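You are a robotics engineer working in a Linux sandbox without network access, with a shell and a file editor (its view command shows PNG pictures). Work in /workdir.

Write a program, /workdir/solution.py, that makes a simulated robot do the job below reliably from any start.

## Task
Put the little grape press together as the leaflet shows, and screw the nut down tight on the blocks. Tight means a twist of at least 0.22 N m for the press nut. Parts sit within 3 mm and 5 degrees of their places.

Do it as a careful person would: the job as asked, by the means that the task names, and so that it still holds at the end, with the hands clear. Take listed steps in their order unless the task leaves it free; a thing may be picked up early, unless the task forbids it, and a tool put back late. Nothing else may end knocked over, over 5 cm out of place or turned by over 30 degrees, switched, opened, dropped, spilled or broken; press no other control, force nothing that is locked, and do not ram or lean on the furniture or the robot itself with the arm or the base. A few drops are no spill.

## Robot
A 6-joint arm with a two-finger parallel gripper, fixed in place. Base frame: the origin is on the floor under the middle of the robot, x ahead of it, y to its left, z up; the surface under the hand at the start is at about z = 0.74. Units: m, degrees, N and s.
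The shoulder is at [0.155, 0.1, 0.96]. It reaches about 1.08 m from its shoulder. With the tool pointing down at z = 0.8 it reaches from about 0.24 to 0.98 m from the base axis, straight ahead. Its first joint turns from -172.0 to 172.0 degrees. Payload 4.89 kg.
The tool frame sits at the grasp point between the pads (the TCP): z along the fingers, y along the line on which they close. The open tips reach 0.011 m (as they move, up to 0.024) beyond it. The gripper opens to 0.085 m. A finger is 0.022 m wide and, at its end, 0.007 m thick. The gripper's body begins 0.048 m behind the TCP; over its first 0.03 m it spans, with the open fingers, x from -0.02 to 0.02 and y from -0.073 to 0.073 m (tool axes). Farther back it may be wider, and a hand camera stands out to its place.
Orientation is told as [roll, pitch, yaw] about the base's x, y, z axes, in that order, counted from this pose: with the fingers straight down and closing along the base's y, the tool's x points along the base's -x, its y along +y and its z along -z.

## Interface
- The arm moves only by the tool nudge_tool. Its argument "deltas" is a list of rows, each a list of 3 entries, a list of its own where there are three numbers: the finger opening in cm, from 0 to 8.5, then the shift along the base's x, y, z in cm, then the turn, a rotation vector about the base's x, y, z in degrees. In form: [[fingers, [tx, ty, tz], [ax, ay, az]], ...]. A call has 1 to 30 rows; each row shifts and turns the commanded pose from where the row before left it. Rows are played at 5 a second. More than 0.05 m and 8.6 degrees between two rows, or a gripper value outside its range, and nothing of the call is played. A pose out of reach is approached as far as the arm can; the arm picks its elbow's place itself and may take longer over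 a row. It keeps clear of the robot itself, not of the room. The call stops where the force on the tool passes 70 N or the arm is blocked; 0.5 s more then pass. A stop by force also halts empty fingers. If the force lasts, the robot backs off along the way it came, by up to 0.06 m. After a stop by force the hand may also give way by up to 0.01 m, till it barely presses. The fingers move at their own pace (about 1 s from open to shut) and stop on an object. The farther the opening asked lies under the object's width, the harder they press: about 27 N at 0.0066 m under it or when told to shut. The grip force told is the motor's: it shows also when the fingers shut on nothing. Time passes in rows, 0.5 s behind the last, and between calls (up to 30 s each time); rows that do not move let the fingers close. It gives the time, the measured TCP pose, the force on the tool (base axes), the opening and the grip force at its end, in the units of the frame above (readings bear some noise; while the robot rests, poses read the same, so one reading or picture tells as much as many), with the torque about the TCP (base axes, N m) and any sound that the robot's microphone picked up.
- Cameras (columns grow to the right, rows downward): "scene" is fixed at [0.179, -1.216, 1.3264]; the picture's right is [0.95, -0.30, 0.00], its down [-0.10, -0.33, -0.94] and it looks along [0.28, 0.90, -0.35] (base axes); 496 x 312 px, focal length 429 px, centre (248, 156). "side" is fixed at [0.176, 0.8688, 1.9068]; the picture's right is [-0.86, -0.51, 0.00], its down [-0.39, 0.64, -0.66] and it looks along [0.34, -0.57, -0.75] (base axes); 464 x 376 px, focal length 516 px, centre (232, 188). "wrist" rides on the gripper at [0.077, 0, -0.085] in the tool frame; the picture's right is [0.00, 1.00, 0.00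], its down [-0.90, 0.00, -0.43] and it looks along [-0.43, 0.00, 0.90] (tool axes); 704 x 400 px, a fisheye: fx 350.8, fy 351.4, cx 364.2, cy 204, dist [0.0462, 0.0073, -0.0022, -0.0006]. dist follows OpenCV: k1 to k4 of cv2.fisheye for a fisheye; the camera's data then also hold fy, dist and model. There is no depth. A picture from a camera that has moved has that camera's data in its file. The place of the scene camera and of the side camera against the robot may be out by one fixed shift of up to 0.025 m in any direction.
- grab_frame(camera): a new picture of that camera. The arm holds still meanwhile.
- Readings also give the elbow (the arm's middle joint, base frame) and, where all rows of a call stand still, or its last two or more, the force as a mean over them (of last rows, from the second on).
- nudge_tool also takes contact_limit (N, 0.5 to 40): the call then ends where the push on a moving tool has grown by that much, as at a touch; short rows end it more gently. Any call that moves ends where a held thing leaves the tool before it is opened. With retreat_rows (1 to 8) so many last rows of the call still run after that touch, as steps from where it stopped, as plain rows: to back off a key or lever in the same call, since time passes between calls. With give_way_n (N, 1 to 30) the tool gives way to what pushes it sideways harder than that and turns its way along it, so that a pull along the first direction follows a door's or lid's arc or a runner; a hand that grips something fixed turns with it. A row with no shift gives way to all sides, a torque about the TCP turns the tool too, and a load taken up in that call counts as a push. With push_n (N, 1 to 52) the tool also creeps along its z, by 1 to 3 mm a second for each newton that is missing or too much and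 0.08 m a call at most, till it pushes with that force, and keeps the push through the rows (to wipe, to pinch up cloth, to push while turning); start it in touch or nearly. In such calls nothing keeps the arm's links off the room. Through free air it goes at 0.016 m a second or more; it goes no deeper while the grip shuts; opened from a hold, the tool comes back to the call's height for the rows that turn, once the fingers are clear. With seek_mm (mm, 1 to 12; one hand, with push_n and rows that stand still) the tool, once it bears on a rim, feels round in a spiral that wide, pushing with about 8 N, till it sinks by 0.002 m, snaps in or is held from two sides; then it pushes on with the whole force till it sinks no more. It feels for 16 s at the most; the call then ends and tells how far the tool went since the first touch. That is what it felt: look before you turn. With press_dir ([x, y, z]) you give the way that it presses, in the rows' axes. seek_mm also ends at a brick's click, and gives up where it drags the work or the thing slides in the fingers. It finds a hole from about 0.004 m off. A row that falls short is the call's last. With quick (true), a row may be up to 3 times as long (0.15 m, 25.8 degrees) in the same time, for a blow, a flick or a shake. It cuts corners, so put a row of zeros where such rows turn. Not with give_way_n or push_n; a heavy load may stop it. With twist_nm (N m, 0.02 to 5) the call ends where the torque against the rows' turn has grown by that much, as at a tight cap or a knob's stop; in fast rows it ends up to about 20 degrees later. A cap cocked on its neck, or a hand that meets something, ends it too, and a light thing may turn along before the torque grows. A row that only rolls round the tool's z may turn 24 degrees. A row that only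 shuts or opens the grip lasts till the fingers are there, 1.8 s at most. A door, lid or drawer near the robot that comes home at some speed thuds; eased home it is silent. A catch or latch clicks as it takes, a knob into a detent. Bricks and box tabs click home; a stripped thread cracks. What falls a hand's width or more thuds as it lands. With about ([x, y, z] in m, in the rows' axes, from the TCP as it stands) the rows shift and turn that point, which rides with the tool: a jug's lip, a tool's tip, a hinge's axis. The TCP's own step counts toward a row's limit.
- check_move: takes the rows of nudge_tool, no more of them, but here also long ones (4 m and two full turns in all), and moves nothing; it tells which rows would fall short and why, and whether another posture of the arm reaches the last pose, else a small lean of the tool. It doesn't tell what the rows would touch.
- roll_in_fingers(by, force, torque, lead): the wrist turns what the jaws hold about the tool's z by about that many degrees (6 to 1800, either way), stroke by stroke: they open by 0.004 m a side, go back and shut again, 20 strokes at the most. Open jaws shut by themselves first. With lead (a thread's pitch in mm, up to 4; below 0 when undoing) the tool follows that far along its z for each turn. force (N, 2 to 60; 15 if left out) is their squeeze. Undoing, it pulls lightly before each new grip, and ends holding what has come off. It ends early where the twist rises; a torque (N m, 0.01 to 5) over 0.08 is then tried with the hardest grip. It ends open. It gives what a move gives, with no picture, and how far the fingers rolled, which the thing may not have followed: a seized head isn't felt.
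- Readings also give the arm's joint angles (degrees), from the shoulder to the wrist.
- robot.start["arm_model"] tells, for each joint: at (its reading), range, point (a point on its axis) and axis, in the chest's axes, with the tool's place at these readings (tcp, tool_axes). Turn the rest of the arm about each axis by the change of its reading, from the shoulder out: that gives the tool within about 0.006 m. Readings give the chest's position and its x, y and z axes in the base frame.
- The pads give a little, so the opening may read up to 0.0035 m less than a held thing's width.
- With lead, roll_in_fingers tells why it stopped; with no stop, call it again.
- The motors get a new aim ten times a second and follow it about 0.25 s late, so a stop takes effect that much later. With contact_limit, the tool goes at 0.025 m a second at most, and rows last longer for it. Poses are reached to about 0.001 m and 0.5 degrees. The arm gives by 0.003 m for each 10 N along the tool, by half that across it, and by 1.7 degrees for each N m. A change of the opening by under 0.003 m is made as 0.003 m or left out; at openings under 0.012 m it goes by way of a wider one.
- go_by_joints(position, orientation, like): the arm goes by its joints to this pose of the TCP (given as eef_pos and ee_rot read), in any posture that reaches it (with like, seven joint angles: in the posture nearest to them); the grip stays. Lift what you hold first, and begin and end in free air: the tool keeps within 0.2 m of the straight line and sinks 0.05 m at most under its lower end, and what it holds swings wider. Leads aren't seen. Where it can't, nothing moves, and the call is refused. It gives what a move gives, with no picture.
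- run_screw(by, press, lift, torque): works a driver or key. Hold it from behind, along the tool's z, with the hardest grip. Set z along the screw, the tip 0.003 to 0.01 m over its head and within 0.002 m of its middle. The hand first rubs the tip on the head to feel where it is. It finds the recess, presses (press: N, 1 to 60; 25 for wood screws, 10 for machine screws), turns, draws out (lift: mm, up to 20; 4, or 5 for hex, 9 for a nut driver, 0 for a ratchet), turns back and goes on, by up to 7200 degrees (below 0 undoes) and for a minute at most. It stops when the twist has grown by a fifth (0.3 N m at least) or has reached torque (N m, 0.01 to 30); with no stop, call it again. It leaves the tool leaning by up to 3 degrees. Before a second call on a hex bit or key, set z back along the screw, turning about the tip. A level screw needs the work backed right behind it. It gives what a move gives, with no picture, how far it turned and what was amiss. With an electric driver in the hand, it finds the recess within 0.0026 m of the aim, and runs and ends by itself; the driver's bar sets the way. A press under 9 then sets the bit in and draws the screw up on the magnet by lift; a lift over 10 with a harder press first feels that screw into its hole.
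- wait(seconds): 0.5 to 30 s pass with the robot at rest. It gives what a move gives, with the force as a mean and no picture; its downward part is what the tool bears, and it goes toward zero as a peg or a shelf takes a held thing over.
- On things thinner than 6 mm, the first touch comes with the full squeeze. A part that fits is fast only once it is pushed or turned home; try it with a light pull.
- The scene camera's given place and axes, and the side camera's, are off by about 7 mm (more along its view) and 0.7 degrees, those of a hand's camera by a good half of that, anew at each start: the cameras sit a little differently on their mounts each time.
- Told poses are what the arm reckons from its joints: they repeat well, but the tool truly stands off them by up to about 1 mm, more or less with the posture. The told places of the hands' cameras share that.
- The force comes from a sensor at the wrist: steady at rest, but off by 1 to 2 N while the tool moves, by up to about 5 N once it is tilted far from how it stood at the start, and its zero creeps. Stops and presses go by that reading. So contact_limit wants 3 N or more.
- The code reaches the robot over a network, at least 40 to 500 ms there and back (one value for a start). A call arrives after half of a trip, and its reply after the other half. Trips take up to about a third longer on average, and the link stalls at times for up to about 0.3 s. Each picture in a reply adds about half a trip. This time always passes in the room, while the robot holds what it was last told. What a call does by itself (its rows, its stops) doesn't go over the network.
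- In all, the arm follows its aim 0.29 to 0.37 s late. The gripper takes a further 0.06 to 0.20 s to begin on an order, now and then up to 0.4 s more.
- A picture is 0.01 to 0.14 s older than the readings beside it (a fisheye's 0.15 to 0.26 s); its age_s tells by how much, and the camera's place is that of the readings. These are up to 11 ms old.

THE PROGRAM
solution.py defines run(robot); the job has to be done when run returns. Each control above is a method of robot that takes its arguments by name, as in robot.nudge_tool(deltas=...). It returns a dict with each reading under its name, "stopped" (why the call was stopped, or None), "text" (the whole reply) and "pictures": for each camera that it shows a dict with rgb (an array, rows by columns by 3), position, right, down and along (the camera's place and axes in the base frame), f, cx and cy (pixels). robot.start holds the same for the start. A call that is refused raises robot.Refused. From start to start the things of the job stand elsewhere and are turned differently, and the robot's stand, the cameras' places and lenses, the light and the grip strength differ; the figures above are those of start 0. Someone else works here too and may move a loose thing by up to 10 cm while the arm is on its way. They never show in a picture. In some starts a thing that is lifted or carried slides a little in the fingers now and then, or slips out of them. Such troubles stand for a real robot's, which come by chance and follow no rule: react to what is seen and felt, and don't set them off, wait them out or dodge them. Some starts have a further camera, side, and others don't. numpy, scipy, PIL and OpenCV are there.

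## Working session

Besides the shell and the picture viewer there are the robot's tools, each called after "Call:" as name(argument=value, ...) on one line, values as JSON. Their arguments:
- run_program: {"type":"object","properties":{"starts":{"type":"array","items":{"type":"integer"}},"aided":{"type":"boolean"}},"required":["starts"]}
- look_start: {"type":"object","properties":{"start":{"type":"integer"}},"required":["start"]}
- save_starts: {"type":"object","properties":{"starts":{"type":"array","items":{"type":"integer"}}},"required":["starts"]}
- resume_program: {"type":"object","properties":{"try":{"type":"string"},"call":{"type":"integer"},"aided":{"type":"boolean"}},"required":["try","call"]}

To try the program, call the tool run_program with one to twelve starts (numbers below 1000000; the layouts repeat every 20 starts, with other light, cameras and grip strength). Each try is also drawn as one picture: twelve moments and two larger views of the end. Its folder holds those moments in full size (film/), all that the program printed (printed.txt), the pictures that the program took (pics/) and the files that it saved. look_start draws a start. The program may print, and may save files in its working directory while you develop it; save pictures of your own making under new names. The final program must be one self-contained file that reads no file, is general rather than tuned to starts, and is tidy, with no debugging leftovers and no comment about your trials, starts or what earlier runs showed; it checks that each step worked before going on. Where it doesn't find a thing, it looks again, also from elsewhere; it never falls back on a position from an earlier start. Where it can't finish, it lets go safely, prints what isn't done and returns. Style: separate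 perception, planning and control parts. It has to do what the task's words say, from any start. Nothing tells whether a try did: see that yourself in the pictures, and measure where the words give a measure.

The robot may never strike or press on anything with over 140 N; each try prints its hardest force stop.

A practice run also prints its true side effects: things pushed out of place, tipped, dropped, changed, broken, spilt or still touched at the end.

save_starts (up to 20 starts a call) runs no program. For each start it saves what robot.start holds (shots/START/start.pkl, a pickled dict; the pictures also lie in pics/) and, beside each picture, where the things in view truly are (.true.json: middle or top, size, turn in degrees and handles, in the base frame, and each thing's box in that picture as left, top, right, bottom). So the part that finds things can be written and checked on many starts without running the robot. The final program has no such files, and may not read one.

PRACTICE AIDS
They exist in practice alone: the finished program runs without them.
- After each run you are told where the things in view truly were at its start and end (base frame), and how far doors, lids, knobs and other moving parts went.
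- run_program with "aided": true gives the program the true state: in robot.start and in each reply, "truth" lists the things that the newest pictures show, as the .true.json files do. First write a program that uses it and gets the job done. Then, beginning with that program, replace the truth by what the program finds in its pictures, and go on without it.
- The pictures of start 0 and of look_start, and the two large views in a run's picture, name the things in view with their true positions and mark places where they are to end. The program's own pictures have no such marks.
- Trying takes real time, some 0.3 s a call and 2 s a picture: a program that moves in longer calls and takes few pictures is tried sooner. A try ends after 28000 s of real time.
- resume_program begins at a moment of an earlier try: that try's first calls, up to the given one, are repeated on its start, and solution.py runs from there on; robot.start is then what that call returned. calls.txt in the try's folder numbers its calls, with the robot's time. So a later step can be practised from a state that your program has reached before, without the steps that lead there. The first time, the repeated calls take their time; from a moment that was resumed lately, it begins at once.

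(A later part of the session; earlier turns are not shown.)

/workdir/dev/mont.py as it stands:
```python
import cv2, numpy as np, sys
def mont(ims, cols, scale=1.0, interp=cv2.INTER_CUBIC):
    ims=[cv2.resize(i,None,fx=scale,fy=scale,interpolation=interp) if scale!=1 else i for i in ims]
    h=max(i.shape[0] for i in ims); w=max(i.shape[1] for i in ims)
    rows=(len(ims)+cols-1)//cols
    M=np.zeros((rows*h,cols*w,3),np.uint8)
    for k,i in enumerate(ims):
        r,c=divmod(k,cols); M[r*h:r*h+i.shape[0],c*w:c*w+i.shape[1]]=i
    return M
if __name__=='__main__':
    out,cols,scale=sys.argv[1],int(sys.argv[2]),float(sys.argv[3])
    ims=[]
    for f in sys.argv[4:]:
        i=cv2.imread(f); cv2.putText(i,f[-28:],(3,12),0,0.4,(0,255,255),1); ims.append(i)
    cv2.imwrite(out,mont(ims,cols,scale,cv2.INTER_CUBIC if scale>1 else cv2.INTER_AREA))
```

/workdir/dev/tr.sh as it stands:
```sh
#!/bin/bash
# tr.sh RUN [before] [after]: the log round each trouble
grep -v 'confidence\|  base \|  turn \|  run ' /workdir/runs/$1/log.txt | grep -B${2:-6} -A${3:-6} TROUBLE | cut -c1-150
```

```bash
cd /workdir && cat dev/load.py dev/o_hold.py dev/replay.py && grep -v confidence runs/021_start9/log.txt | cut -c1-170 | tail -150
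```

```text
import glob,sys,pickle,json,time
sys.path.insert(0,'/workdir/dev')
from mont import mont
for _f in sorted(glob.glob('/workdir/src/[a-y]_*.py')): exec(compile(open(_f).read(),_f,'exec'))
def gathered(i):
    f=glob.glob(f'/workdir/runs/00[79]_start{i}/gather.pkl')[0]; out,tr=pickle.load(open(f,'rb')); o=Optics(); V={}
    for p in out:
        p['rgb']=cv2.imdecode(p['rgb'],1); V.setdefault(p['tag'],[]).append(View(p,o,p['opening']))
    T={}
    for t in tr:
        pose=upright(*t['centre'][:2],.74,t['yaw'])
        if t['name']=='grape press': T.setdefault(PRESS,[]).append(pose@shift(0,.013))
        if t['name']=='half board': T.setdefault(BOARD,[]).append(pose@shift(0,-.031))
        if t['name']=='notched block': T.setdefault(BLOCK,[]).append(pose)
        if t['name']=='oak stave': T.setdefault(STAVE,[]).append(pose@shift(0,0,.008))
    if i==17: V['press']=V['press'][1:]
    return V,T,o
GATH=(0,1,4,5,6,10,12,17,18)
def overlay(v,things,others=(),sc=1,col=(0,255,0),im=None):
    if im is None: im=cv2.resize(v.rgb[:,:,::-1],None,fx=sc,fy=sc,interpolation=cv2.INTER_CUBIC)
    for th in things:
        P=apply(th.pose,th.shape.edges(apply(inverse(th.pose),v.eye))[0]); d=np.linalg.norm(P-v.eye,axis=1)
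        ok=cast(list(things)+list(others),v.eye,(P-v.eye)/d[:,None],-.0007)[0]>d
        for p in v.project(P[ok]):
            x,y=np.round((p+.5)*sc-.5).astype(int)
            if 0<=x<im.shape[1] and 0<=y<im.shape[0]:
                im[y,x]=col
                if sc>=2: im[y:y+2,x:x+2]=col
    return im
def err(pose):
    v=untwist(pose); return '['+' '.join('%.1f'%x for x in v[:3]*1e3)+' | '+' '.join('%.1f'%x for x in np.degrees(v[3:]))+']'
def note(*a): pass
"""in-hand fits on recorded pictures: from the prior of the pick, and from priors as before a made-up slide"""
exec(open('/workdir/dev/o_slide.py').read().split("if __name__")[0])
def cases(d):
    prior=None; k=0
    for n in looks(d):
        S=state(d,n)
        if not S.held: prior=None; k=0; continue
        prior=prior or S.held; k+=1
        if k<=2: yield n,k,S,Thing(prior.shape,S.view.tool@prior.pose)
def one(d):
    rng=np.random.default_rng(0); rows=[]
    for n,k,S,part in cases(d):
        v=S.view; pads=v.tool@shift(0,0,tip_reach(S.grip.width)-.008); O=S.bench.things()
        if k==2: part=Thing(part.shape,v.tool@last)
        ref,sup=measure_hold(v,part,O,S.grip.width,1.0 if k==1 else 0.3); last=inverse(v.tool)@ref.pose
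        e=untwist(inverse(part.pose)@ref.pose); t=true_of(S,part.shape,part.middle)
        moved=np.linalg.norm(ref.middle-part.middle)*1e3; ang=np.degrees(np.linalg.norm(e[3:]))
        te=(ref.middle-t['centre'])*1e3 if t and part.shape is not BOARD else np.zeros(3)
        if moved>2.5 or ang>1.5 or t and abs(t['tilt']-tilt_of(ref.pose))>2 or np.abs(te).max()>3.5:
            print(d,n,k,part.shape.name,'sup %.2f moved %.1f %.1f° | vs truth'%(sup,moved,ang),np.round(te,1),'tilt',t and t['tilt'],'%.1f'%tilt_of(ref.pose),flush=True)
        dz,dp=rng.uniform(2.5,7),rng.uniform(-6,6)
        wrong=Thing(part.shape,raised(pads@turn('y',dp)@inverse(pads)@ref.pose,dz*MM))
        f,s=measure_hold(v,wrong,O,S.grip.width,1.0 if k==1 else 0.3); e=untwist(inverse(ref.pose)@f.pose)
        rows.append((part.shape.name,k,np.hypot(e[0],e[1])*1e3,e[2]*1e3,np.degrees(np.linalg.norm(e[3:])),d,n,dz,dp))
    return rows
if __name__=='__main__':
    import multiprocessing as mp
    rows=sum(mp.Pool(2).map(one,sys.argv[1:],1),[])
    for name in dict.fromkeys(r[0] for r in rows):
        for k in (1,2):
            R=np.array([r[2:5] for r in rows if r[:2]==(name,k)])
            print(name,k,len(R),'good',int(np.sum((R[:,0]<1.5)&(abs(R[:,1])<2)&(R[:,2]<2))),'fair',int(np.sum((R[:,0]<3)&(abs(R[:,1])<6)&(R[:,2]<3))),'median',np.round(np.median(abs(R),0),1),'max',np.round(abs(R).max(0),1))
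    pickle.dump(rows,open('/workdir/tmp/hold_rows.pkl','wb'))
"""replay(run_dir, upto): runs the current sources on a recorded try; returns the Assembly and what was measured"""
exec(open('/workdir/dev/load.py').read())
import traceback
def err(pose):
    v=untwist(pose); return '['+' '.join('%.1f'%x for x in v[:3]*1e3)+' | '+' '.join('%.1f'%x for x in np.degrees(v[3:]))+']'
class End(BaseException): pass
class Replay:
    Refused=RuntimeError
    def __init__(s,d,upto=10**9):
        s.start,s.calls=pickle.load(open(f'/workdir/runs/{d}/rec.pkl','rb')); s.n=0; s.upto=upto
    def __getattr__(s,name):
        def call(**kw):
            if s.n>=min(s.upto,len(s.calls)) or s.calls[s.n][0]!=name: raise End()
            rep=dict(s.calls[s.n][2]); s.n+=1
            rep['pictures']={k:dict(p,rgb=cv2.imdecode(p['rgb'],1)) for k,p in rep['pictures'].items()}
            return rep
        return call
VERB=[False]; R=[None]; MEAS=[]
def note(*a):
    f=lambda x: '%.4g'%x if isinstance(x,(float,np.floating)) else str(np.round(x,4).tolist()) if isinstance(x,np.ndarray) else str(x)
    if VERB[0] is not False and R[0].n>=VERB[0]: print(R[0].n,*map(f,a))
_measure=measure
def measure(views,thing,others,*a,**k):
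    r=_measure(views,thing,others,*a,**k); MEAS.append((R[0].n if R[0] else 0,views,Thing(thing.shape,thing.pose),[Thing(o.shape,o.pose) for o in others],Thing(r[0].shape,r[0].pose),r[1],a,k)); return r
def replay(d,upto=10**9,verbose=False):
    R[0]=Replay(d,upto); VERB[0]=verbose; A=Assembly(R[0])
    try: A.work()
    except End: pass
    except Exception: print(traceback.format_exc()[-600:])
    return A
def picture(d,n,cam='wrist'):
    return cv2.imdecode(pickle.load(open(f'/workdir/runs/{d}/rec.pkl','rb'))[1][n-1][2]['pictures'][cam]['rgb'],1)[:,:,::-1]
def show(ns,sc=2,box=None,cols=2,out='/workdir/tmp/v.png'):
    ims=[]
    for n in ns:
        im=None
        for m in MEAS:
            if m[0]==n: im=overlay(m[1][0],[m[4]],m[3]+m[1][0].hand,sc,(0,255,0) if im is None else (255,255,0),im)
        if box: im=im[box[1]*sc:box[3]*sc,box[0]*sc:box[2]*sc]
        im=im.copy(); cv2.putText(im,str(n),(5,20),0,.7,(255,0,0),2); ims.append(im)
    cv2.imwrite(out,mont(ims,cols))
252     base 0.924 [0.1 -0.5 0.2 | 0.0 0.0 0.0] off [1.0 -0.0 22.2 | 0.1 -0.3 0.3]
253   touch [0.3 0.1 -7.2 | 0.1 -0.2 0.3] [-0.8, 0.2, 0.8]
255   hold 0.719 [-6.6 0.1 4.5 | -0.0 2.2 -0.0]
255     base 0.889 [-0.0 0.3 -0.1 | 0.0 0.0 -0.0] off [-1.0 0.1 48.3 | 0.1 1.3 0.3]
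257   hold 0.554 [-6.6 0.1 4.4 | -0.0 2.2 -0.0]
257     base 0.938 [-0.0 0.1 0.1 | 0.0 0.0 -0.0] off [1.2 -0.1 22.8 | -0.1 -0.2 -0.0]
258   touch [0.9 -0.5 -4.7 | -0.1 -0.2 -0.1] [-1.2, -0.7, 5.4]
261   left 0.537 [-0.2 -0.9 -0.1 | 0.0 0.0 -0.4]
273     refind press 0.625 [0.3 0.0 -0.0 | 0.0 0.0 0.0]
273     check block 0.759 [-0.4 -0.2 0.1 | 0.0 0.0 -0.6]
273     check block 0.767 [0.4 0.5 0.2 | 0.0 0.0 0.1]
273 plan stave press 0 [6.0 0.0 80.0 | 0.0 0.0 0.0] [64.0 11.3 45.0 | 0.0 0.0 -80.0]
275   confirm stave 0.694 [-1.3 -1.0 0.2 | 0.0 0.0 0.1]
277   confirm stave 0.605 [0.3 0.5 0.3 | 0.0 0.0 0.2]
278   shut 0.0101 29.7 [-0.8 0.8 -0.7 | -0.2 -0.1 -0.5]
281   hold 0.806 [-1.0 0.1 0.4 | -0.0 0.4 0.0]
281     base 0.853 [-0.2 -0.1 0.1 | 0.0 0.0 -0.1] off [0.1 23.3 43.7 | 0.4 0.4 0.3]
283   hold 0.8 [-1.0 0.1 0.4 | -0.0 0.4 0.1]
283     base 0.879 [0.3 -0.0 -0.1 | 0.0 0.0 0.1] off [0.9 0.4 24.9 | 0.1 0.1 -0.3]
284   touch [0.3 -0.4 -0.0 | -0.1 0.1 0.1] [-0.6, 0.0, 1.5]
287   left 0.719 [0.3 0.6 0.4 | 0.0 0.0 0.2]
287 plan stave press 0 [-1.0 0.0 80.0 | 0.0 0.0 180.0] [-22.2 -61.1 45.0 | 0.0 0.0 160.0]
289   confirm stave 0.831 [0.0 0.3 0.1 | 0.0 0.0 -0.4]
291   confirm stave 0.617 [0.4 -0.3 -0.2 | 0.0 0.0 0.6]
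292   shut 0.0101 29.8 [0.7 0.2 0.3 | 0.2 0.1 -0.6]
294 !! nudge_tool stopped in row 15: the held thing left the tool; the command []
294 TROUBLE the stave slipped out of the fingers [0.547, 0.734, 0.865]
303     refind press 0.628 [-0.0 0.1 -0.0 | 0.0 0.0 -0.2]
303     locate stave 0.772 [472.0 777.1 757.5 | -97.2 45.8 97.2]
303     check block 0.753 [0.0 0.2 0.2 | 0.0 0.0 0.3]
303     check block 0.756 [-0.1 0.0 0.2 | 0.0 0.0 0.1]
303 plan stave press 0 [-1.0 0.0 80.0 | 0.0 0.0 0.0] [-22.2 -61.1 45.0 | 0.0 0.0 160.0]
305   confirm stave 0.84 [-0.5 0.0 0.6 | 0.0 0.0 -1.4]
307   confirm stave 0.683 [0.4 0.3 -0.4 | 0.0 0.0 0.8]
308   shut 0.0101 29.7 [-0.3 0.4 0.4 | 0.1 -0.3 -0.9]
311   hold 0.862 [-0.6 0.0 0.1 | -0.0 -0.3 0.0]
311     base 0.914 [-0.3 0.2 0.1 | 0.0 0.0 -0.1] off [-0.4 22.4 44.6 | -0.2 0.2 0.2]
313   hold 0.81 [-0.7 0.0 0.2 | -0.0 -0.3 0.0]
313     base 0.893 [0.2 0.1 0.3 | 0.0 0.0 0.1] off [-0.3 0.2 24.5 | -0.1 0.2 0.1]
314   touch [-0.2 0.2 1.1 | -0.1 0.0 0.0] [-0.1, 0.3, 1.3]
317   left 0.779 [0.4 0.5 -0.4 | 0.0 0.0 0.6]
317 plan stave press 0 [1.0 0.0 80.0 | 0.0 0.0 0.0] [22.2 -61.1 45.0 | -0.0 -0.0 -160.0]
319   confirm stave 0.7 [-0.3 0.3 0.5 | 0.0 0.0 -0.3]
321   confirm stave 0.753 [-0.1 -0.0 0.1 | 0.0 0.0 0.1]
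322   shut 0.0101 29.8 [-0.2 -0.1 -0.6 | 0.2 0.1 0.1]
325   hold 0.817 [-0.7 -0.0 -0.6 | -0.0 0.2 0.0]
325     base 0.884 [-0.2 -0.3 -0.2 | 0.0 0.0 0.0] off [-0.1 21.8 44.5 | -0.2 0.2 -0.1]
327   hold 0.804 [-0.7 0.0 -0.6 | -0.0 0.2 0.0]
327     base 0.862 [0.1 -0.1 0.2 | 0.0 0.0 -0.1] off [-0.5 0.1 24.3 | -0.2 0.2 -0.1]
328   touch [-0.1 -0.3 0.8 | -0.2 0.0 -0.1] [-0.5, 1.1, 1.3]
331   left 0.81 [0.3 0.3 -0.0 | 0.0 0.0 -0.3]
331 plan stave rack -14 [-2.6 0.0 56.5 | 0.0 -60.0 0.0] [52.0 -45.0 8.0 | 0.0 0.0 0.0]
334   confirm stave 0.757 [-0.7 -0.4 0.4 | 0.0 0.0 0.0]
336   confirm stave 0.648 [0.1 0.3 0.8 | 0.3 0.0 0.0]
337   shut 0.0101 29.4 [-0.8 -0.1 -0.1 | -0.1 0.0 0.1]
340   hold 0.606 [0.2 -0.0 0.2 | -0.0 0.1 -0.0]
340     base 0.91 [-0.3 0.1 0.1 | 0.0 0.0 -0.0] off [-0.5 -0.5 41.9 | 0.1 -0.1 0.2]
342   hold 0.879 [0.2 -0.0 0.2 | -0.0 0.1 -0.0]
342     base 0.827 [-0.1 -0.2 0.2 | 0.0 0.0 0.1] off [-0.4 -0.7 22.3 | 0.1 -0.1 0.2]
343   touch [0.2 0.2 1.5 | 0.1 -0.1 0.1] [1.4, -0.6, 3.5]
346   left 0.571 [0.2 -0.1 0.1 | 0.0 0.0 0.1]
346 plan stave press 0 [-1.0 0.0 80.0 | 0.0 0.0 180.0] [0.0 65.0 45.0 | 0.0 0.0 0.0]
349   confirm stave 0.697 [1.4 0.3 -0.0 | 0.0 0.0 0.7]
351   confirm stave 0.852 [-0.6 -0.3 -0.1 | 0.0 0.0 -0.5]
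352   shut 0.0101 29.7 [-1.1 0.3 -0.0 | -0.2 0.0 0.3]
355   hold 0.883 [-1.1 0.0 0.2 | 0.0 0.3 0.0]
355     base 0.901 [0.1 -0.1 -0.2 | 0.0 0.0 0.0] off [0.2 22.1 44.2 | 0.1 -0.4 0.2]
357   hold 0.8 [-1.1 -0.0 0.3 | -0.0 0.2 -0.0]
357     base 0.9 [0.1 0.2 0.3 | 0.0 0.0 0.1] off [0.4 -0.9 23.7 | -0.2 -0.1 -0.4]
358   touch [-0.3 -0.3 0.3 | -0.2 0.1 0.1] [-0.1, 0.4, 0.9]
361   left 0.629 [-0.4 -0.5 0.2 | 0.0 0.0 0.9]
372     refind press 0.642 [0.0 -0.0 -0.4 | 0.0 0.0 -0.1]
372     check block 0.687 [-0.0 0.1 0.1 | 0.0 0.0 -0.1]
372     check block 0.75 [-0.1 -0.0 0.1 | 0.0 0.0 -0.2]
372 plan hoop press 14 [-35.2 60.9 17.0 | -0.0 -0.0 -150.0] [0.0 0.0 129.5 | 0.0 0.0 0.0]
374   confirm hoop 0.794 [-0.8 -1.7 0.6 | 0.0 0.0 -0.0]
376   confirm hoop 0.818 [0.1 -0.1 0.5 | 0.0 0.0 -0.0]
377   shut 0.0197 29.8 [0.3 0.7 -0.5 | -0.3 -0.1 -0.0]
380   hold 0.367 [0.6 -0.7 0.0 | 5.5 -0.8 -0.1]
380     base 0.883 [-0.0 -0.1 -0.1 | 0.0 0.0 -0.1] off [-0.5 1.9 32.8 | 4.4 3.4 0.4]
382   hold 0.782 [-0.2 -1.2 0.2 | 10.0 0.0 0.1]
382     base 0.938 [0.2 0.2 0.1 | 0.0 0.0 0.1] off [-0.8 0.7 13.9 | 4.4 1.3 -0.3]
383   touch [0.6 -0.2 1.2 | -0.0 0.1 0.0] [0.1, 0.3, -2.0]
386   left 0.86 [0.9 -0.5 0.7 | 0.0 0.0 0.0]
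386 plan nut press 0 [0.0 0.0 13.0 | 0.0 0.0 180.0] [0.0 0.0 152.0 | 0.0 0.0 90.0]
388   confirm nut 0.865 [0.1 0.2 0.3 | 0.0 0.0 -4.9]
390   confirm nut 0.85 [-0.2 -0.2 0.4 | 0.0 0.0 0.0]
391   shut 0.0307 29.7 [-0.6 0.1 -0.5 | 0.1 -0.1 -0.1]
394   hold 0.737 [-0.1 -0.0 2.9 | -0.0 -0.2 -0.0]
394     base 0.884 [-0.4 -0.2 0.3 | 0.0 0.0 0.0] off [0.5 -0.7 42.1 | -0.3 -0.1 0.1]
396   hold 0.761 [-0.1 -0.0 3.1 | -0.0 -0.1 0.0]
396     base 0.874 [0.2 0.1 0.2 | 0.0 0.0 0.1] off [-0.0 -0.7 25.3 | -0.3 -0.2 0.0]
397   touch [0.3 0.8 4.5 | -0.1 -0.1 -0.1] [-0.9, 0.2, -2.7]
400   left 0.743 [-0.5 0.1 2.8 | 0.0 0.0 -2.6]
403   nut 0.922 0.814 [0.4 0.2 4.1 | 0.0 0.0 -2.6] 156
406     turn 109 -0.04 0.0307 [1.0, -3.4, 0.1] None
407     run -0.342 0 [-0.6, -4.1, 4.5] None
412   nut 0.676 0.798 [-0.1 -0.4 -0.0 | 0.0 0.0 1.2] 155
415     turn 177 0.01 0.0307 [-0.7, 0.1, 1.2] None
416     run -0.239 0.01 [2.2, -3.9, 4.0] None
421   nut 0.717 0.76 [0.1 0.0 0.3 | 0.0 0.0 0.1] 155
424     turn 176 0.05 0.0307 [0.4, 0.6, 0.6] None
425     run -0.13 0.07 [-0.5, -4.7, 4.4] None
430   nut 0.723 0.759 [0.0 0.1 -0.0 | 0.0 0.0 -0.0] 154
433     turn 176 0.03 0.0307 [0.5, 0.6, 0.3] None
434     run -0.23 0.04 [-0.4, -5.8, 4.2] None
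439   nut 0.695 0.734 [-0.0 0.0 -0.1 | 0.0 0.0 0.2] 153
442     turn 176 0.02 0.0307 [0.4, 0.8, 0.0] None
443     run 0.0665 0.01 [-0.4, -2.8, 4.1] None
448   nut 0.724 0.771 [0.0 0.0 -0.1 | 0.0 0.0 -1.5] 152
451     turn 175 0.03 0.0307 [0.5, 0.9, 0.1] None
452     run -0.14 0.04 [-0.2, -2.2, 3.9] None
457   nut 0.738 0.751 [-0.0 0.1 -0.1 | 0.0 0.0 1.5] 151
460     turn 177 0.04 0.0307 [-0.2, -0.1, 0.3] None
461     run -0.0288 0.05 [-1.7, -3.3, 4.5] None
466   nut 0.722 0.794 [-0.2 0.0 0.1 | 0.0 0.0 -0.1] 150
469     turn 176 0.04 0.0307 [0.6, 1.0, 0.2] None
470     run -0.325 0.05 [-1.4, -3.6, 3.8] None
475   nut 0.722 0.784 [0.1 -0.0 0.3 | 0.0 0.0 -0.0] 150
478     turn 176 0.03 0.0307 [0.0, 0.7, -0.1] None
479     run -0.0158 0.04 [-1.7, -4.0, 3.8] None
484   nut 0.69 0.773 [0.1 0.0 0.1 | 0.0 0.0 0.1] 149
487     turn 176 0.08 0.0307 [0.6, 1.3, -0.4] None
488     run -0.0138 0.05 [-0.8, -0.7, 4.2] None
493   nut 0.758 0.751 [-0.2 0.0 -0.1 | 0.0 0.0 0.2] 148
496     turn 176 0.01 0.0307 [-0.2, 1.1, -0.8] None
497     run -0.0313 0.02 [-1.4, -3.0, 4.6] None
502   nut 0.676 0.75 [-0.2 0.0 0.1 | 0.0 0.0 0.0] 147
505     turn 176 0.02 0.0307 [-0.7, -0.5, 1.0] None
506     run 0.173 0.02 [-0.7, -2.5, 3.6] None
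511   nut 0.701 0.776 [-0.0 0.0 0.1 | 0.0 0.0 0.1] 147
514     turn 176 0.03 0.0307 [-1.2, 0.0, 0.4] None
515     run 109 -0.13 [-0.1, 0.9, -0.1] stopped in row 11: the torque grew by the amount asked; the commanded pose is now the meas
516     turn 105 0.17 0.0307 [0.2, 0.4, -0.2] None
517     turn 101 0.1 0.0305 [-0.2, 0.0, -0.5] None
518     turn 97 0.03 0.03 [-0.2, 0.4, -0.1] None
519     turn 93.7 0.27 0.03 [0.0, 0.2, -0.3] None
520     turn 89.8 0.39 0.03 [-0.1, 0.3, -0.2] None
521     turn 85.9 0.44 0.0305 [-0.1, 0.1, -0.2] None
522     turn 81.6 0.33 0.0307 [0.1, 0.2, 0.5] None
523     turn 77.6 0.32 0.0307 [-0.5, -0.1, 0.0] None
524     turn 73.7 0.26 0.0307 [-0.4, -0.4, -0.4] None
525     turn 69.5 0.2 0.0307 [0.6, -2.2, -0.3] None
526     turn 65.2 0.12 0.0307 [0.5, -1.6, -0.1] None
527     turn 61.9 0.39 0.0305 [-0.8, 0.9, 0.0] None
528     turn 58.4 0.6 0.0307 [-3.7, -1.7, 1.5] None
532   nut 0.747 0.813 [0.6 -0.3 -0.1 | 0.0 0.0 40.5] 146
543     refind press 0.512 [0.5 -0.0 -0.6 | 0.0 0.0 -0.3]
543     check hoop 0.718 [1.5 0.2 0.7 | 0.0 0.0 0.0]
544 cpu 154
```

```bash
cd /workdir && for r in 2 5 7 8; do echo == $r; grep -v confidence runs/021_start$r/log.txt | cut -c1-130 | grep -A40 'run.*stopped' | head -34; grep -c TROUBLE runs/021_start$r/log.txt; tail -1 runs/021_start$r/log.txt; done
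```

```text
== 2
494     run 58.1 -0.18 [0.2, 0.2, 1.1] stopped in row 16: the torque grew by the amount asked; the commanded pose is now the meas
495     turn 54.5 0.09 0.0308 [0.2, 0.9, 0.9] None
496     turn 50.5 -0.02 0.0304 [0.5, 0.5, 0.8] None
497     turn 46.7 0.1 0.0299 [0.2, -0.2, 0.5] None
498     turn 42.6 0.13 0.0299 [0.2, 0.6, 0.6] None
499     turn 38.8 0.2 0.0299 [0.8, 0.4, 0.4] None
500     turn 35 0.31 0.0299 [0.2, 0.6, 1.4] None
501     turn 30.9 0.31 0.0299 [0.8, 0.6, 0.6] None
502     turn 27 0.26 0.0304 [0.1, 1.3, 1.8] None
503     turn 22.9 0.2 0.0308 [0.0, 0.1, 0.7] None
504     turn 18.9 0.19 0.0308 [0.0, 0.7, 1.6] None
505     turn 14.7 0.12 0.0308 [0.1, 0.9, 0.5] None
506     turn 10.5 0.06 0.0308 [0.7, -0.1, 1.2] None
507     turn 6.79 0.05 0.0304 [0.2, -0.1, 0.9] None
508     turn 3.29 0.45 0.0304 [0.0, 0.2, 0.3] None
509     turn -0.41 0.72 0.0308 [0.0, 1.2, 1.3] None
514   nut 0.68 0.852 [-0.1 0.0 0.4 | 0.0 0.0 41.6] 145
525     refind press 0.604 [0.0 -0.1 0.1 | 0.0 0.0 -0.2]
525     check hoop 0.698 [-0.2 0.1 0.3 | 0.0 0.0 -0.0]
526 cpu 112
3
526 cpu 112
== 5
405     run 96.5 -0.15 [0.6, 0.6, 1.2] stopped in row 12: the torque grew by the amount asked; the commanded pose is now the meas
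406     turn 93.2 0.1 0.0308 [0.7, 0.4, 0.6] None
407     turn 89 -0.01 0.0304 [0.6, 0.9, 0.5] None
408     turn 85.4 0.16 0.03 [0.5, 0.4, 1.4] None
409     turn 81.4 0.3 0.03 [-0.2, 0.6, 0.9] None
410     turn 77.8 0.4 0.03 [-0.2, 0.8, 0.5] None
411     turn 73.8 0.49 0.03 [0.3, 0.9, 0.4] None
412     turn 69.8 0.4 0.0304 [0.2, 0.7, 0.9] None
413     turn 65.6 0.33 0.0308 [0.0, 1.0, 0.7] None
414     turn 61.5 0.25 0.0308 [0.0, 0.7, 0.7] None
415     turn 57.3 0.19 0.0308 [0.0, 1.0, 0.7] None
416     turn 53.1 0.1 0.0308 [0.3, 1.2, 0.6] None
417     turn 49.7 0.37 0.0304 [-0.3, 1.1, 1.0] None
418     turn 46.2 0.6 0.0308 [-0.5, 0.8, 2.8] None
423   nut 0.62 0.838 [-0.0 0.2 0.1 | 0.0 0.0 40.5] 146
434     refind press 0.592 [0.0 0.0 -0.0 | 0.0 0.0 -0.4]
434     check hoop 0.652 [-0.0 -0.3 0.3 | 0.0 0.0 0.0]
435 cpu 83.6
0
435 cpu 83.6
== 7
444     run 104 -0.18 [1.4, 0.2, -0.5] stopped in row 10: the torque grew by the amount asked; the commanded pose is now the meas
445     turn 100 0.2 0.0308 [0.9, 1.0, -1.0] None
446     turn 96.4 0.14 0.0308 [-0.7, 0.2, -0.1] None
447     turn 92.3 0.16 0.0308 [0.5, 0.8, -1.5] None
448     turn 88.3 0.18 0.0308 [0.0, 1.3, -0.9] None
449     turn 84.3 0.1 0.0305 [1.2, 1.5, -0.3] None
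450     turn 80.2 -0.04 0.03 [-0.2, 1.2, -0.1] None
451     turn 76.4 0.23 0.03 [1.2, 1.2, -1.1] None
452     turn 72.8 0.4 0.03 [0.5, 1.2, -1.0] None
453     turn 69 0.46 0.03 [0.5, 1.3, -0.5] None
454     turn 64.8 0.37 0.0305 [0.3, 1.7, -0.1] None
455     turn 60.8 0.33 0.0308 [1.1, 1.4, -0.5] None
456     turn 56.5 0.24 0.0308 [0.4, 1.3, -0.6] None
457     turn 52.6 0.2 0.0308 [0.1, 1.2, -0.7] None
458     turn 48.2 0.15 0.0308 [0.4, 1.6, -0.9] None
459     turn 44.2 0.21 0.0305 [0.9, 0.5, -1.2] None
460     turn 41.2 0.62 0.0305 [0.7, 0.0, -1.1] None
465   nut 0.643 0.8 [-0.2 0.2 0.1 | 0.0 0.0 40.4] 146
476     refind press 0.46 [-0.3 0.4 0.3 | 0.0 0.0 -0.7]
477 cpu 123
1
477 cpu 123
== 8
406     run 119 -0.18 [0.4, -1.8, 1.5] stopped in row 8: the torque grew by the amount asked; the commanded pose is now the measu
407     turn 116 0.17 0.0308 [0.1, -1.9, 0.8] None
408     turn 112 0.12 0.0308 [0.3, -1.9, 0.5] None
409     turn 108 0.03 0.0304 [-0.2, -2.0, 0.7] None
410     turn 104 0 0.0301 [0.5, -1.5, 0.6] None
411     turn 100 0.22 0.0301 [0.1, -2.3, 0.6] None
412     turn 96.1 0.27 0.0301 [0.1, -1.8, 0.3] None
413     turn 92.3 0.27 0.0301 [0.7, -1.6, 0.6] None
414     turn 88.4 0.39 0.0301 [-0.4, -1.9, 0.8] None
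415     turn 84.2 0.32 0.0304 [-0.3, -1.6, 0.6] None
416     turn 80.2 0.22 0.0308 [-0.1, -1.7, 0.7] None
417     turn 76.2 0.12 0.0308 [-0.1, -1.6, 1.2] None
418     turn 72.1 0.17 0.0308 [-0.2, -2.0, 0.5] None
419     turn 68 0.11 0.0308 [0.1, -1.4, 0.9] None
420     turn 64.2 0.23 0.0304 [-0.1, -2.4, 1.5] None
421     turn 60.8 0.51 0.0304 [0.5, -2.3, 0.2] None
425   nut 0.716 0.769 [0.1 0.2 -0.3 | 0.0 0.0 40.6] 145
436     refind press 0.532 [0.4 0.2 -0.1 | 0.0 0.0 -1.1]
436     check hoop 0.738 [1.2 0.5 0.6 | 0.0 0.0 0.0]
437 cpu 120
0
437 cpu 120
```

```bash
cd /workdir && for r in 2 5 7 8 9; do echo == $r; dev/tr.sh 021_start$r 5 5; done | head -190
```

```text
== 2
 89 plan block press 0 [20.0 0.0 16.0 | 0.0 15.0 0.0] [0.0 -28.0 107.0 | 0.0 0.0 0.0]
 91   confirm block 0.83 [-1.1 -0.0 0.1 | 0.0 0.0 -1.8]
 93   confirm block 0.626 [-0.2 -0.1 0.2 | 0.0 0.0 0.1]
 94   shut 0.018 28 [0.0 -0.3 -0.1 | -0.0 0.2 0.1]
 96 !! nudge_tool stopped in row 11: the held thing left the tool; the command []
 96 TROUBLE the block slipped out of the fingers [0.332, -0.618, 0.834]
108     refind press 0.807 [-0.0 -0.2 -0.3 | 0.0 0.0 -0.0]
108     locate block 0.828 [295.0 -637.8 739.1 | -0.0 -0.0 39.4]
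108     check block 0.823 [0.1 -0.3 -0.1 | 0.0 0.0 0.2]
108     check block 0.858 [0.2 -0.6 0.0 | 0.0 0.0 -0.0]
108 plan block press 0 [26.0 0.0 16.0 | 0.0 15.0 0.0] [0.0 -28.0 107.0 | 0.0 0.0 0.0]
--
123 plan block press 0 [20.0 0.0 16.0 | 0.0 15.0 0.0] [0.0 28.0 107.0 | 0.0 0.0 0.0]
125   confirm block 0.694 [1.3 0.2 -0.2 | 0.0 0.0 -1.8]
127   confirm block 0.677 [0.2 0.2 0.5 | 0.0 0.0 -0.1]
128   shut 0.018 27.8 [0.0 0.1 -0.4 | 0.1 0.1 0.0]
130 !! nudge_tool stopped in row 10: the held thing left the tool; the command []
130 TROUBLE the block slipped out of the fingers [0.199, -0.733, 0.803]
142     locate block 0.842 [153.1 -729.5 739.2 | -0.0 -0.0 30.4]
142 plan block press 0 [26.0 0.0 16.0 | 0.0 15.0 0.0] [0.0 28.0 107.0 | 0.0 0.0 0.0]
144   confirm block 0.809 [0.1 -0.3 0.1 | -0.0 0.0 0.0]
146   confirm block 0.761 [0.5 0.4 -0.3 | 0.0 -0.0 -0.0]
147   shut 0.018 27.5 [-0.7 0.2 -0.0 | 0.1 -0.1 0.1]
--
225   seek [-0.1 -0.3 12.9 | -0.3 -0.3 -0.9] None
227   hold 0.691 [-6.9 -0.1 3.4 | 0.0 -2.5 -0.0]
229   hold 0.872 [-6.9 -0.1 3.4 | 0.0 -2.5 -0.0]
230   touch [-0.3 0.5 13.9 | -0.0 0.2 0.1] [1.4, -0.6, 0.6]
231   seek [0.3 -1.1 11.9 | 0.1 -0.5 0.2] None
232 TROUBLE the stave does not go into its place [0.553, -0.566, 0.875]
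235   hold 0.536 [-7.5 -0.1 1.4 | 0.0 -3.0 -0.0]
237   hold 0.714 [-6.1 -0.1 0.1 | 0.0 2.4 -0.0]
238   touch [-0.3 0.1 -3.8 | -0.0 0.2 -0.0] [0.6, 0.3, 0.7]
241   left 0.573 [-2.5 0.5 -0.5 | 0.0 0.0 -0.4]
253     refind press 0.718 [-0.1 -0.1 0.1 | 0.0 0.0 -0.2]
== 5
== 7
234   seek [2.2 -1.0 12.0 | -0.5 1.1 1.0] None
236   hold 0.554 [-8.8 -0.0 9.7 | -0.0 -5.9 0.0]
238   hold 0.614 [-8.8 -0.0 9.7 | -0.0 -5.9 0.0]
239   touch [0.3 -0.3 13.0 | -0.2 -0.1 -0.1] [0.7, 0.6, 0.1]
240   seek [-0.2 0.9 12.4 | -0.5 0.7 0.2] None
241 TROUBLE the stave does not go into its place [0.66, -0.063, 0.874]
244   hold 0.903 [-4.3 -0.0 8.3 | -0.0 -2.5 0.0]
246   hold 0.839 [-4.3 -0.0 8.2 | -0.0 -2.5 0.0]
247   touch [-0.2 0.4 -0.5 | 0.2 -0.1 -0.1] [0.6, 1.0, 0.3]
250   left 0.608 [-0.6 -0.3 -0.0 | 0.0 0.0 0.1]
262     refind press 0.592 [0.1 0.4 0.2 | 0.0 0.0 0.2]
== 8
== 9
 35 calibrated 5 0.904 [0.578, 0.606, 0.739] 140 [-0.0016, 0.0016, -0.0068, -0.0046, 0.0022, -0.0103]
 35 surveyed True []
 35 plan half board press 0 [-20.0 28.0 24.0 | -23.5 -0.0 178.5] [0.0 0.0 45.0 | 0.0 0.0 180.0]
 37   confirm half board 0.831 [1.0 0.1 -0.1 | 0.0 0.0 3.8]
 39   confirm half board 0 [0.1 -0.2 0.0 | 0.0 0.0 0.1]
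 39 TROUBLE the half board is not where it was [0.701, 0.287, 0.757]
 51     locate half board 0.732 [582.7 312.0 739.4 | -0.0 0.0 -91.3]
 51     check half board 0.727 [-0.2 0.8 -0.6 | 0.0 0.0 -5.6]
 51     check block 0.819 [0.8 -1.0 -0.1 | 0.0 0.0 -2.1]
 51     check block 0.795 [0.2 1.9 -0.1 | 0.0 0.0 -4.1]
 51     check block 0.847 [-0.4 2.0 0.1 | 0.0 0.0 3.2]
--
134   hold 0.728 [0.6 -0.0 -1.0 | -0.0 0.4 -0.0]
136   hold 0.72 [0.6 -0.0 -1.0 | -0.0 0.4 0.0]
137   touch [-0.0 -0.1 4.0 | 0.1 -0.0 -0.1] [0.5, 0.4, 1.9]
138   seek [2.3 1.4 1.6 | 0.1 -0.8 1.2] None
141   left 0.794 [2.7 1.0 0.9 | 0.0 0.0 0.8]
141 TROUBLE the block may not have stayed in its place [0.596, 0.627, 0.865]
153     refind press 0.566 [0.7 0.4 -0.2 | 0.0 0.0 0.1]
153     check block 0.801 [0.9 0.8 0.2 | 0.0 0.0 0.5]
153     check block 0.709 [1.8 0.7 0.0 | 0.0 0.0 0.7]
153 plan stave press 0 [17.0 0.0 84.0 | 0.0 0.0 0.0] [-56.3 -32.5 45.0 | 0.0 0.0 120.0]
155   confirm stave 0.961 [0.3 0.5 0.5 | 0.0 0.0 0.3]
--
240   seek [1.7 -2.0 12.7 | 0.3 -0.6 -0.3] None
242   hold 0.579 [-7.4 0.0 5.9 | -0.0 -3.8 0.0]
244   hold 0.738 [-7.3 0.0 6.0 | -0.0 -3.8 -0.0]
245   touch [-0.2 -0.5 13.0 | -0.3 0.1 0.2] [-0.9, -0.3, 1.3]
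246   seek [1.5 0.8 12.3 | -0.2 0.4 -0.3] None
247 TROUBLE the stave does not go into its place [0.504, 0.649, 0.875]
250   hold 0.842 [-6.4 0.0 9.8 | -0.0 0.5 -0.0]
252   hold 0.759 [-6.4 0.0 9.8 | -0.0 0.6 -0.0]
253   touch [0.3 0.1 -7.2 | 0.1 -0.2 0.3] [-0.8, 0.2, 0.8]
255   hold 0.719 [-6.6 0.1 4.5 | -0.0 2.2 -0.0]
257   hold 0.554 [-6.6 0.1 4.4 | -0.0 2.2 -0.0]
--
287 plan stave press 0 [-1.0 0.0 80.0 | 0.0 0.0 180.0] [-22.2 -61.1 45.0 | 0.0 0.0 160.0]
289   confirm stave 0.831 [0.0 0.3 0.1 | 0.0 0.0 -0.4]
291   confirm stave 0.617 [0.4 -0.3 -0.2 | 0.0 0.0 0.6]
292   shut 0.0101 29.8 [0.7 0.2 0.3 | 0.2 0.1 -0.6]
294 !! nudge_tool stopped in row 15: the held thing left the tool; the command []
294 TROUBLE the stave slipped out of the fingers [0.547, 0.734, 0.865]
303     refind press 0.628 [-0.0 0.1 -0.0 | 0.0 0.0 -0.2]
303     locate stave 0.772 [472.0 777.1 757.5 | -97.2 45.8 97.2]
303     check block 0.753 [0.0 0.2 0.2 | 0.0 0.0 0.3]
303     check block 0.756 [-0.1 0.0 0.2 | 0.0 0.0 0.1]
303 plan stave press 0 [-1.0 0.0 80.0 | 0.0 0.0 0.0] [-22.2 -61.1 45.0 | 0.0 0.0 160.0]
```

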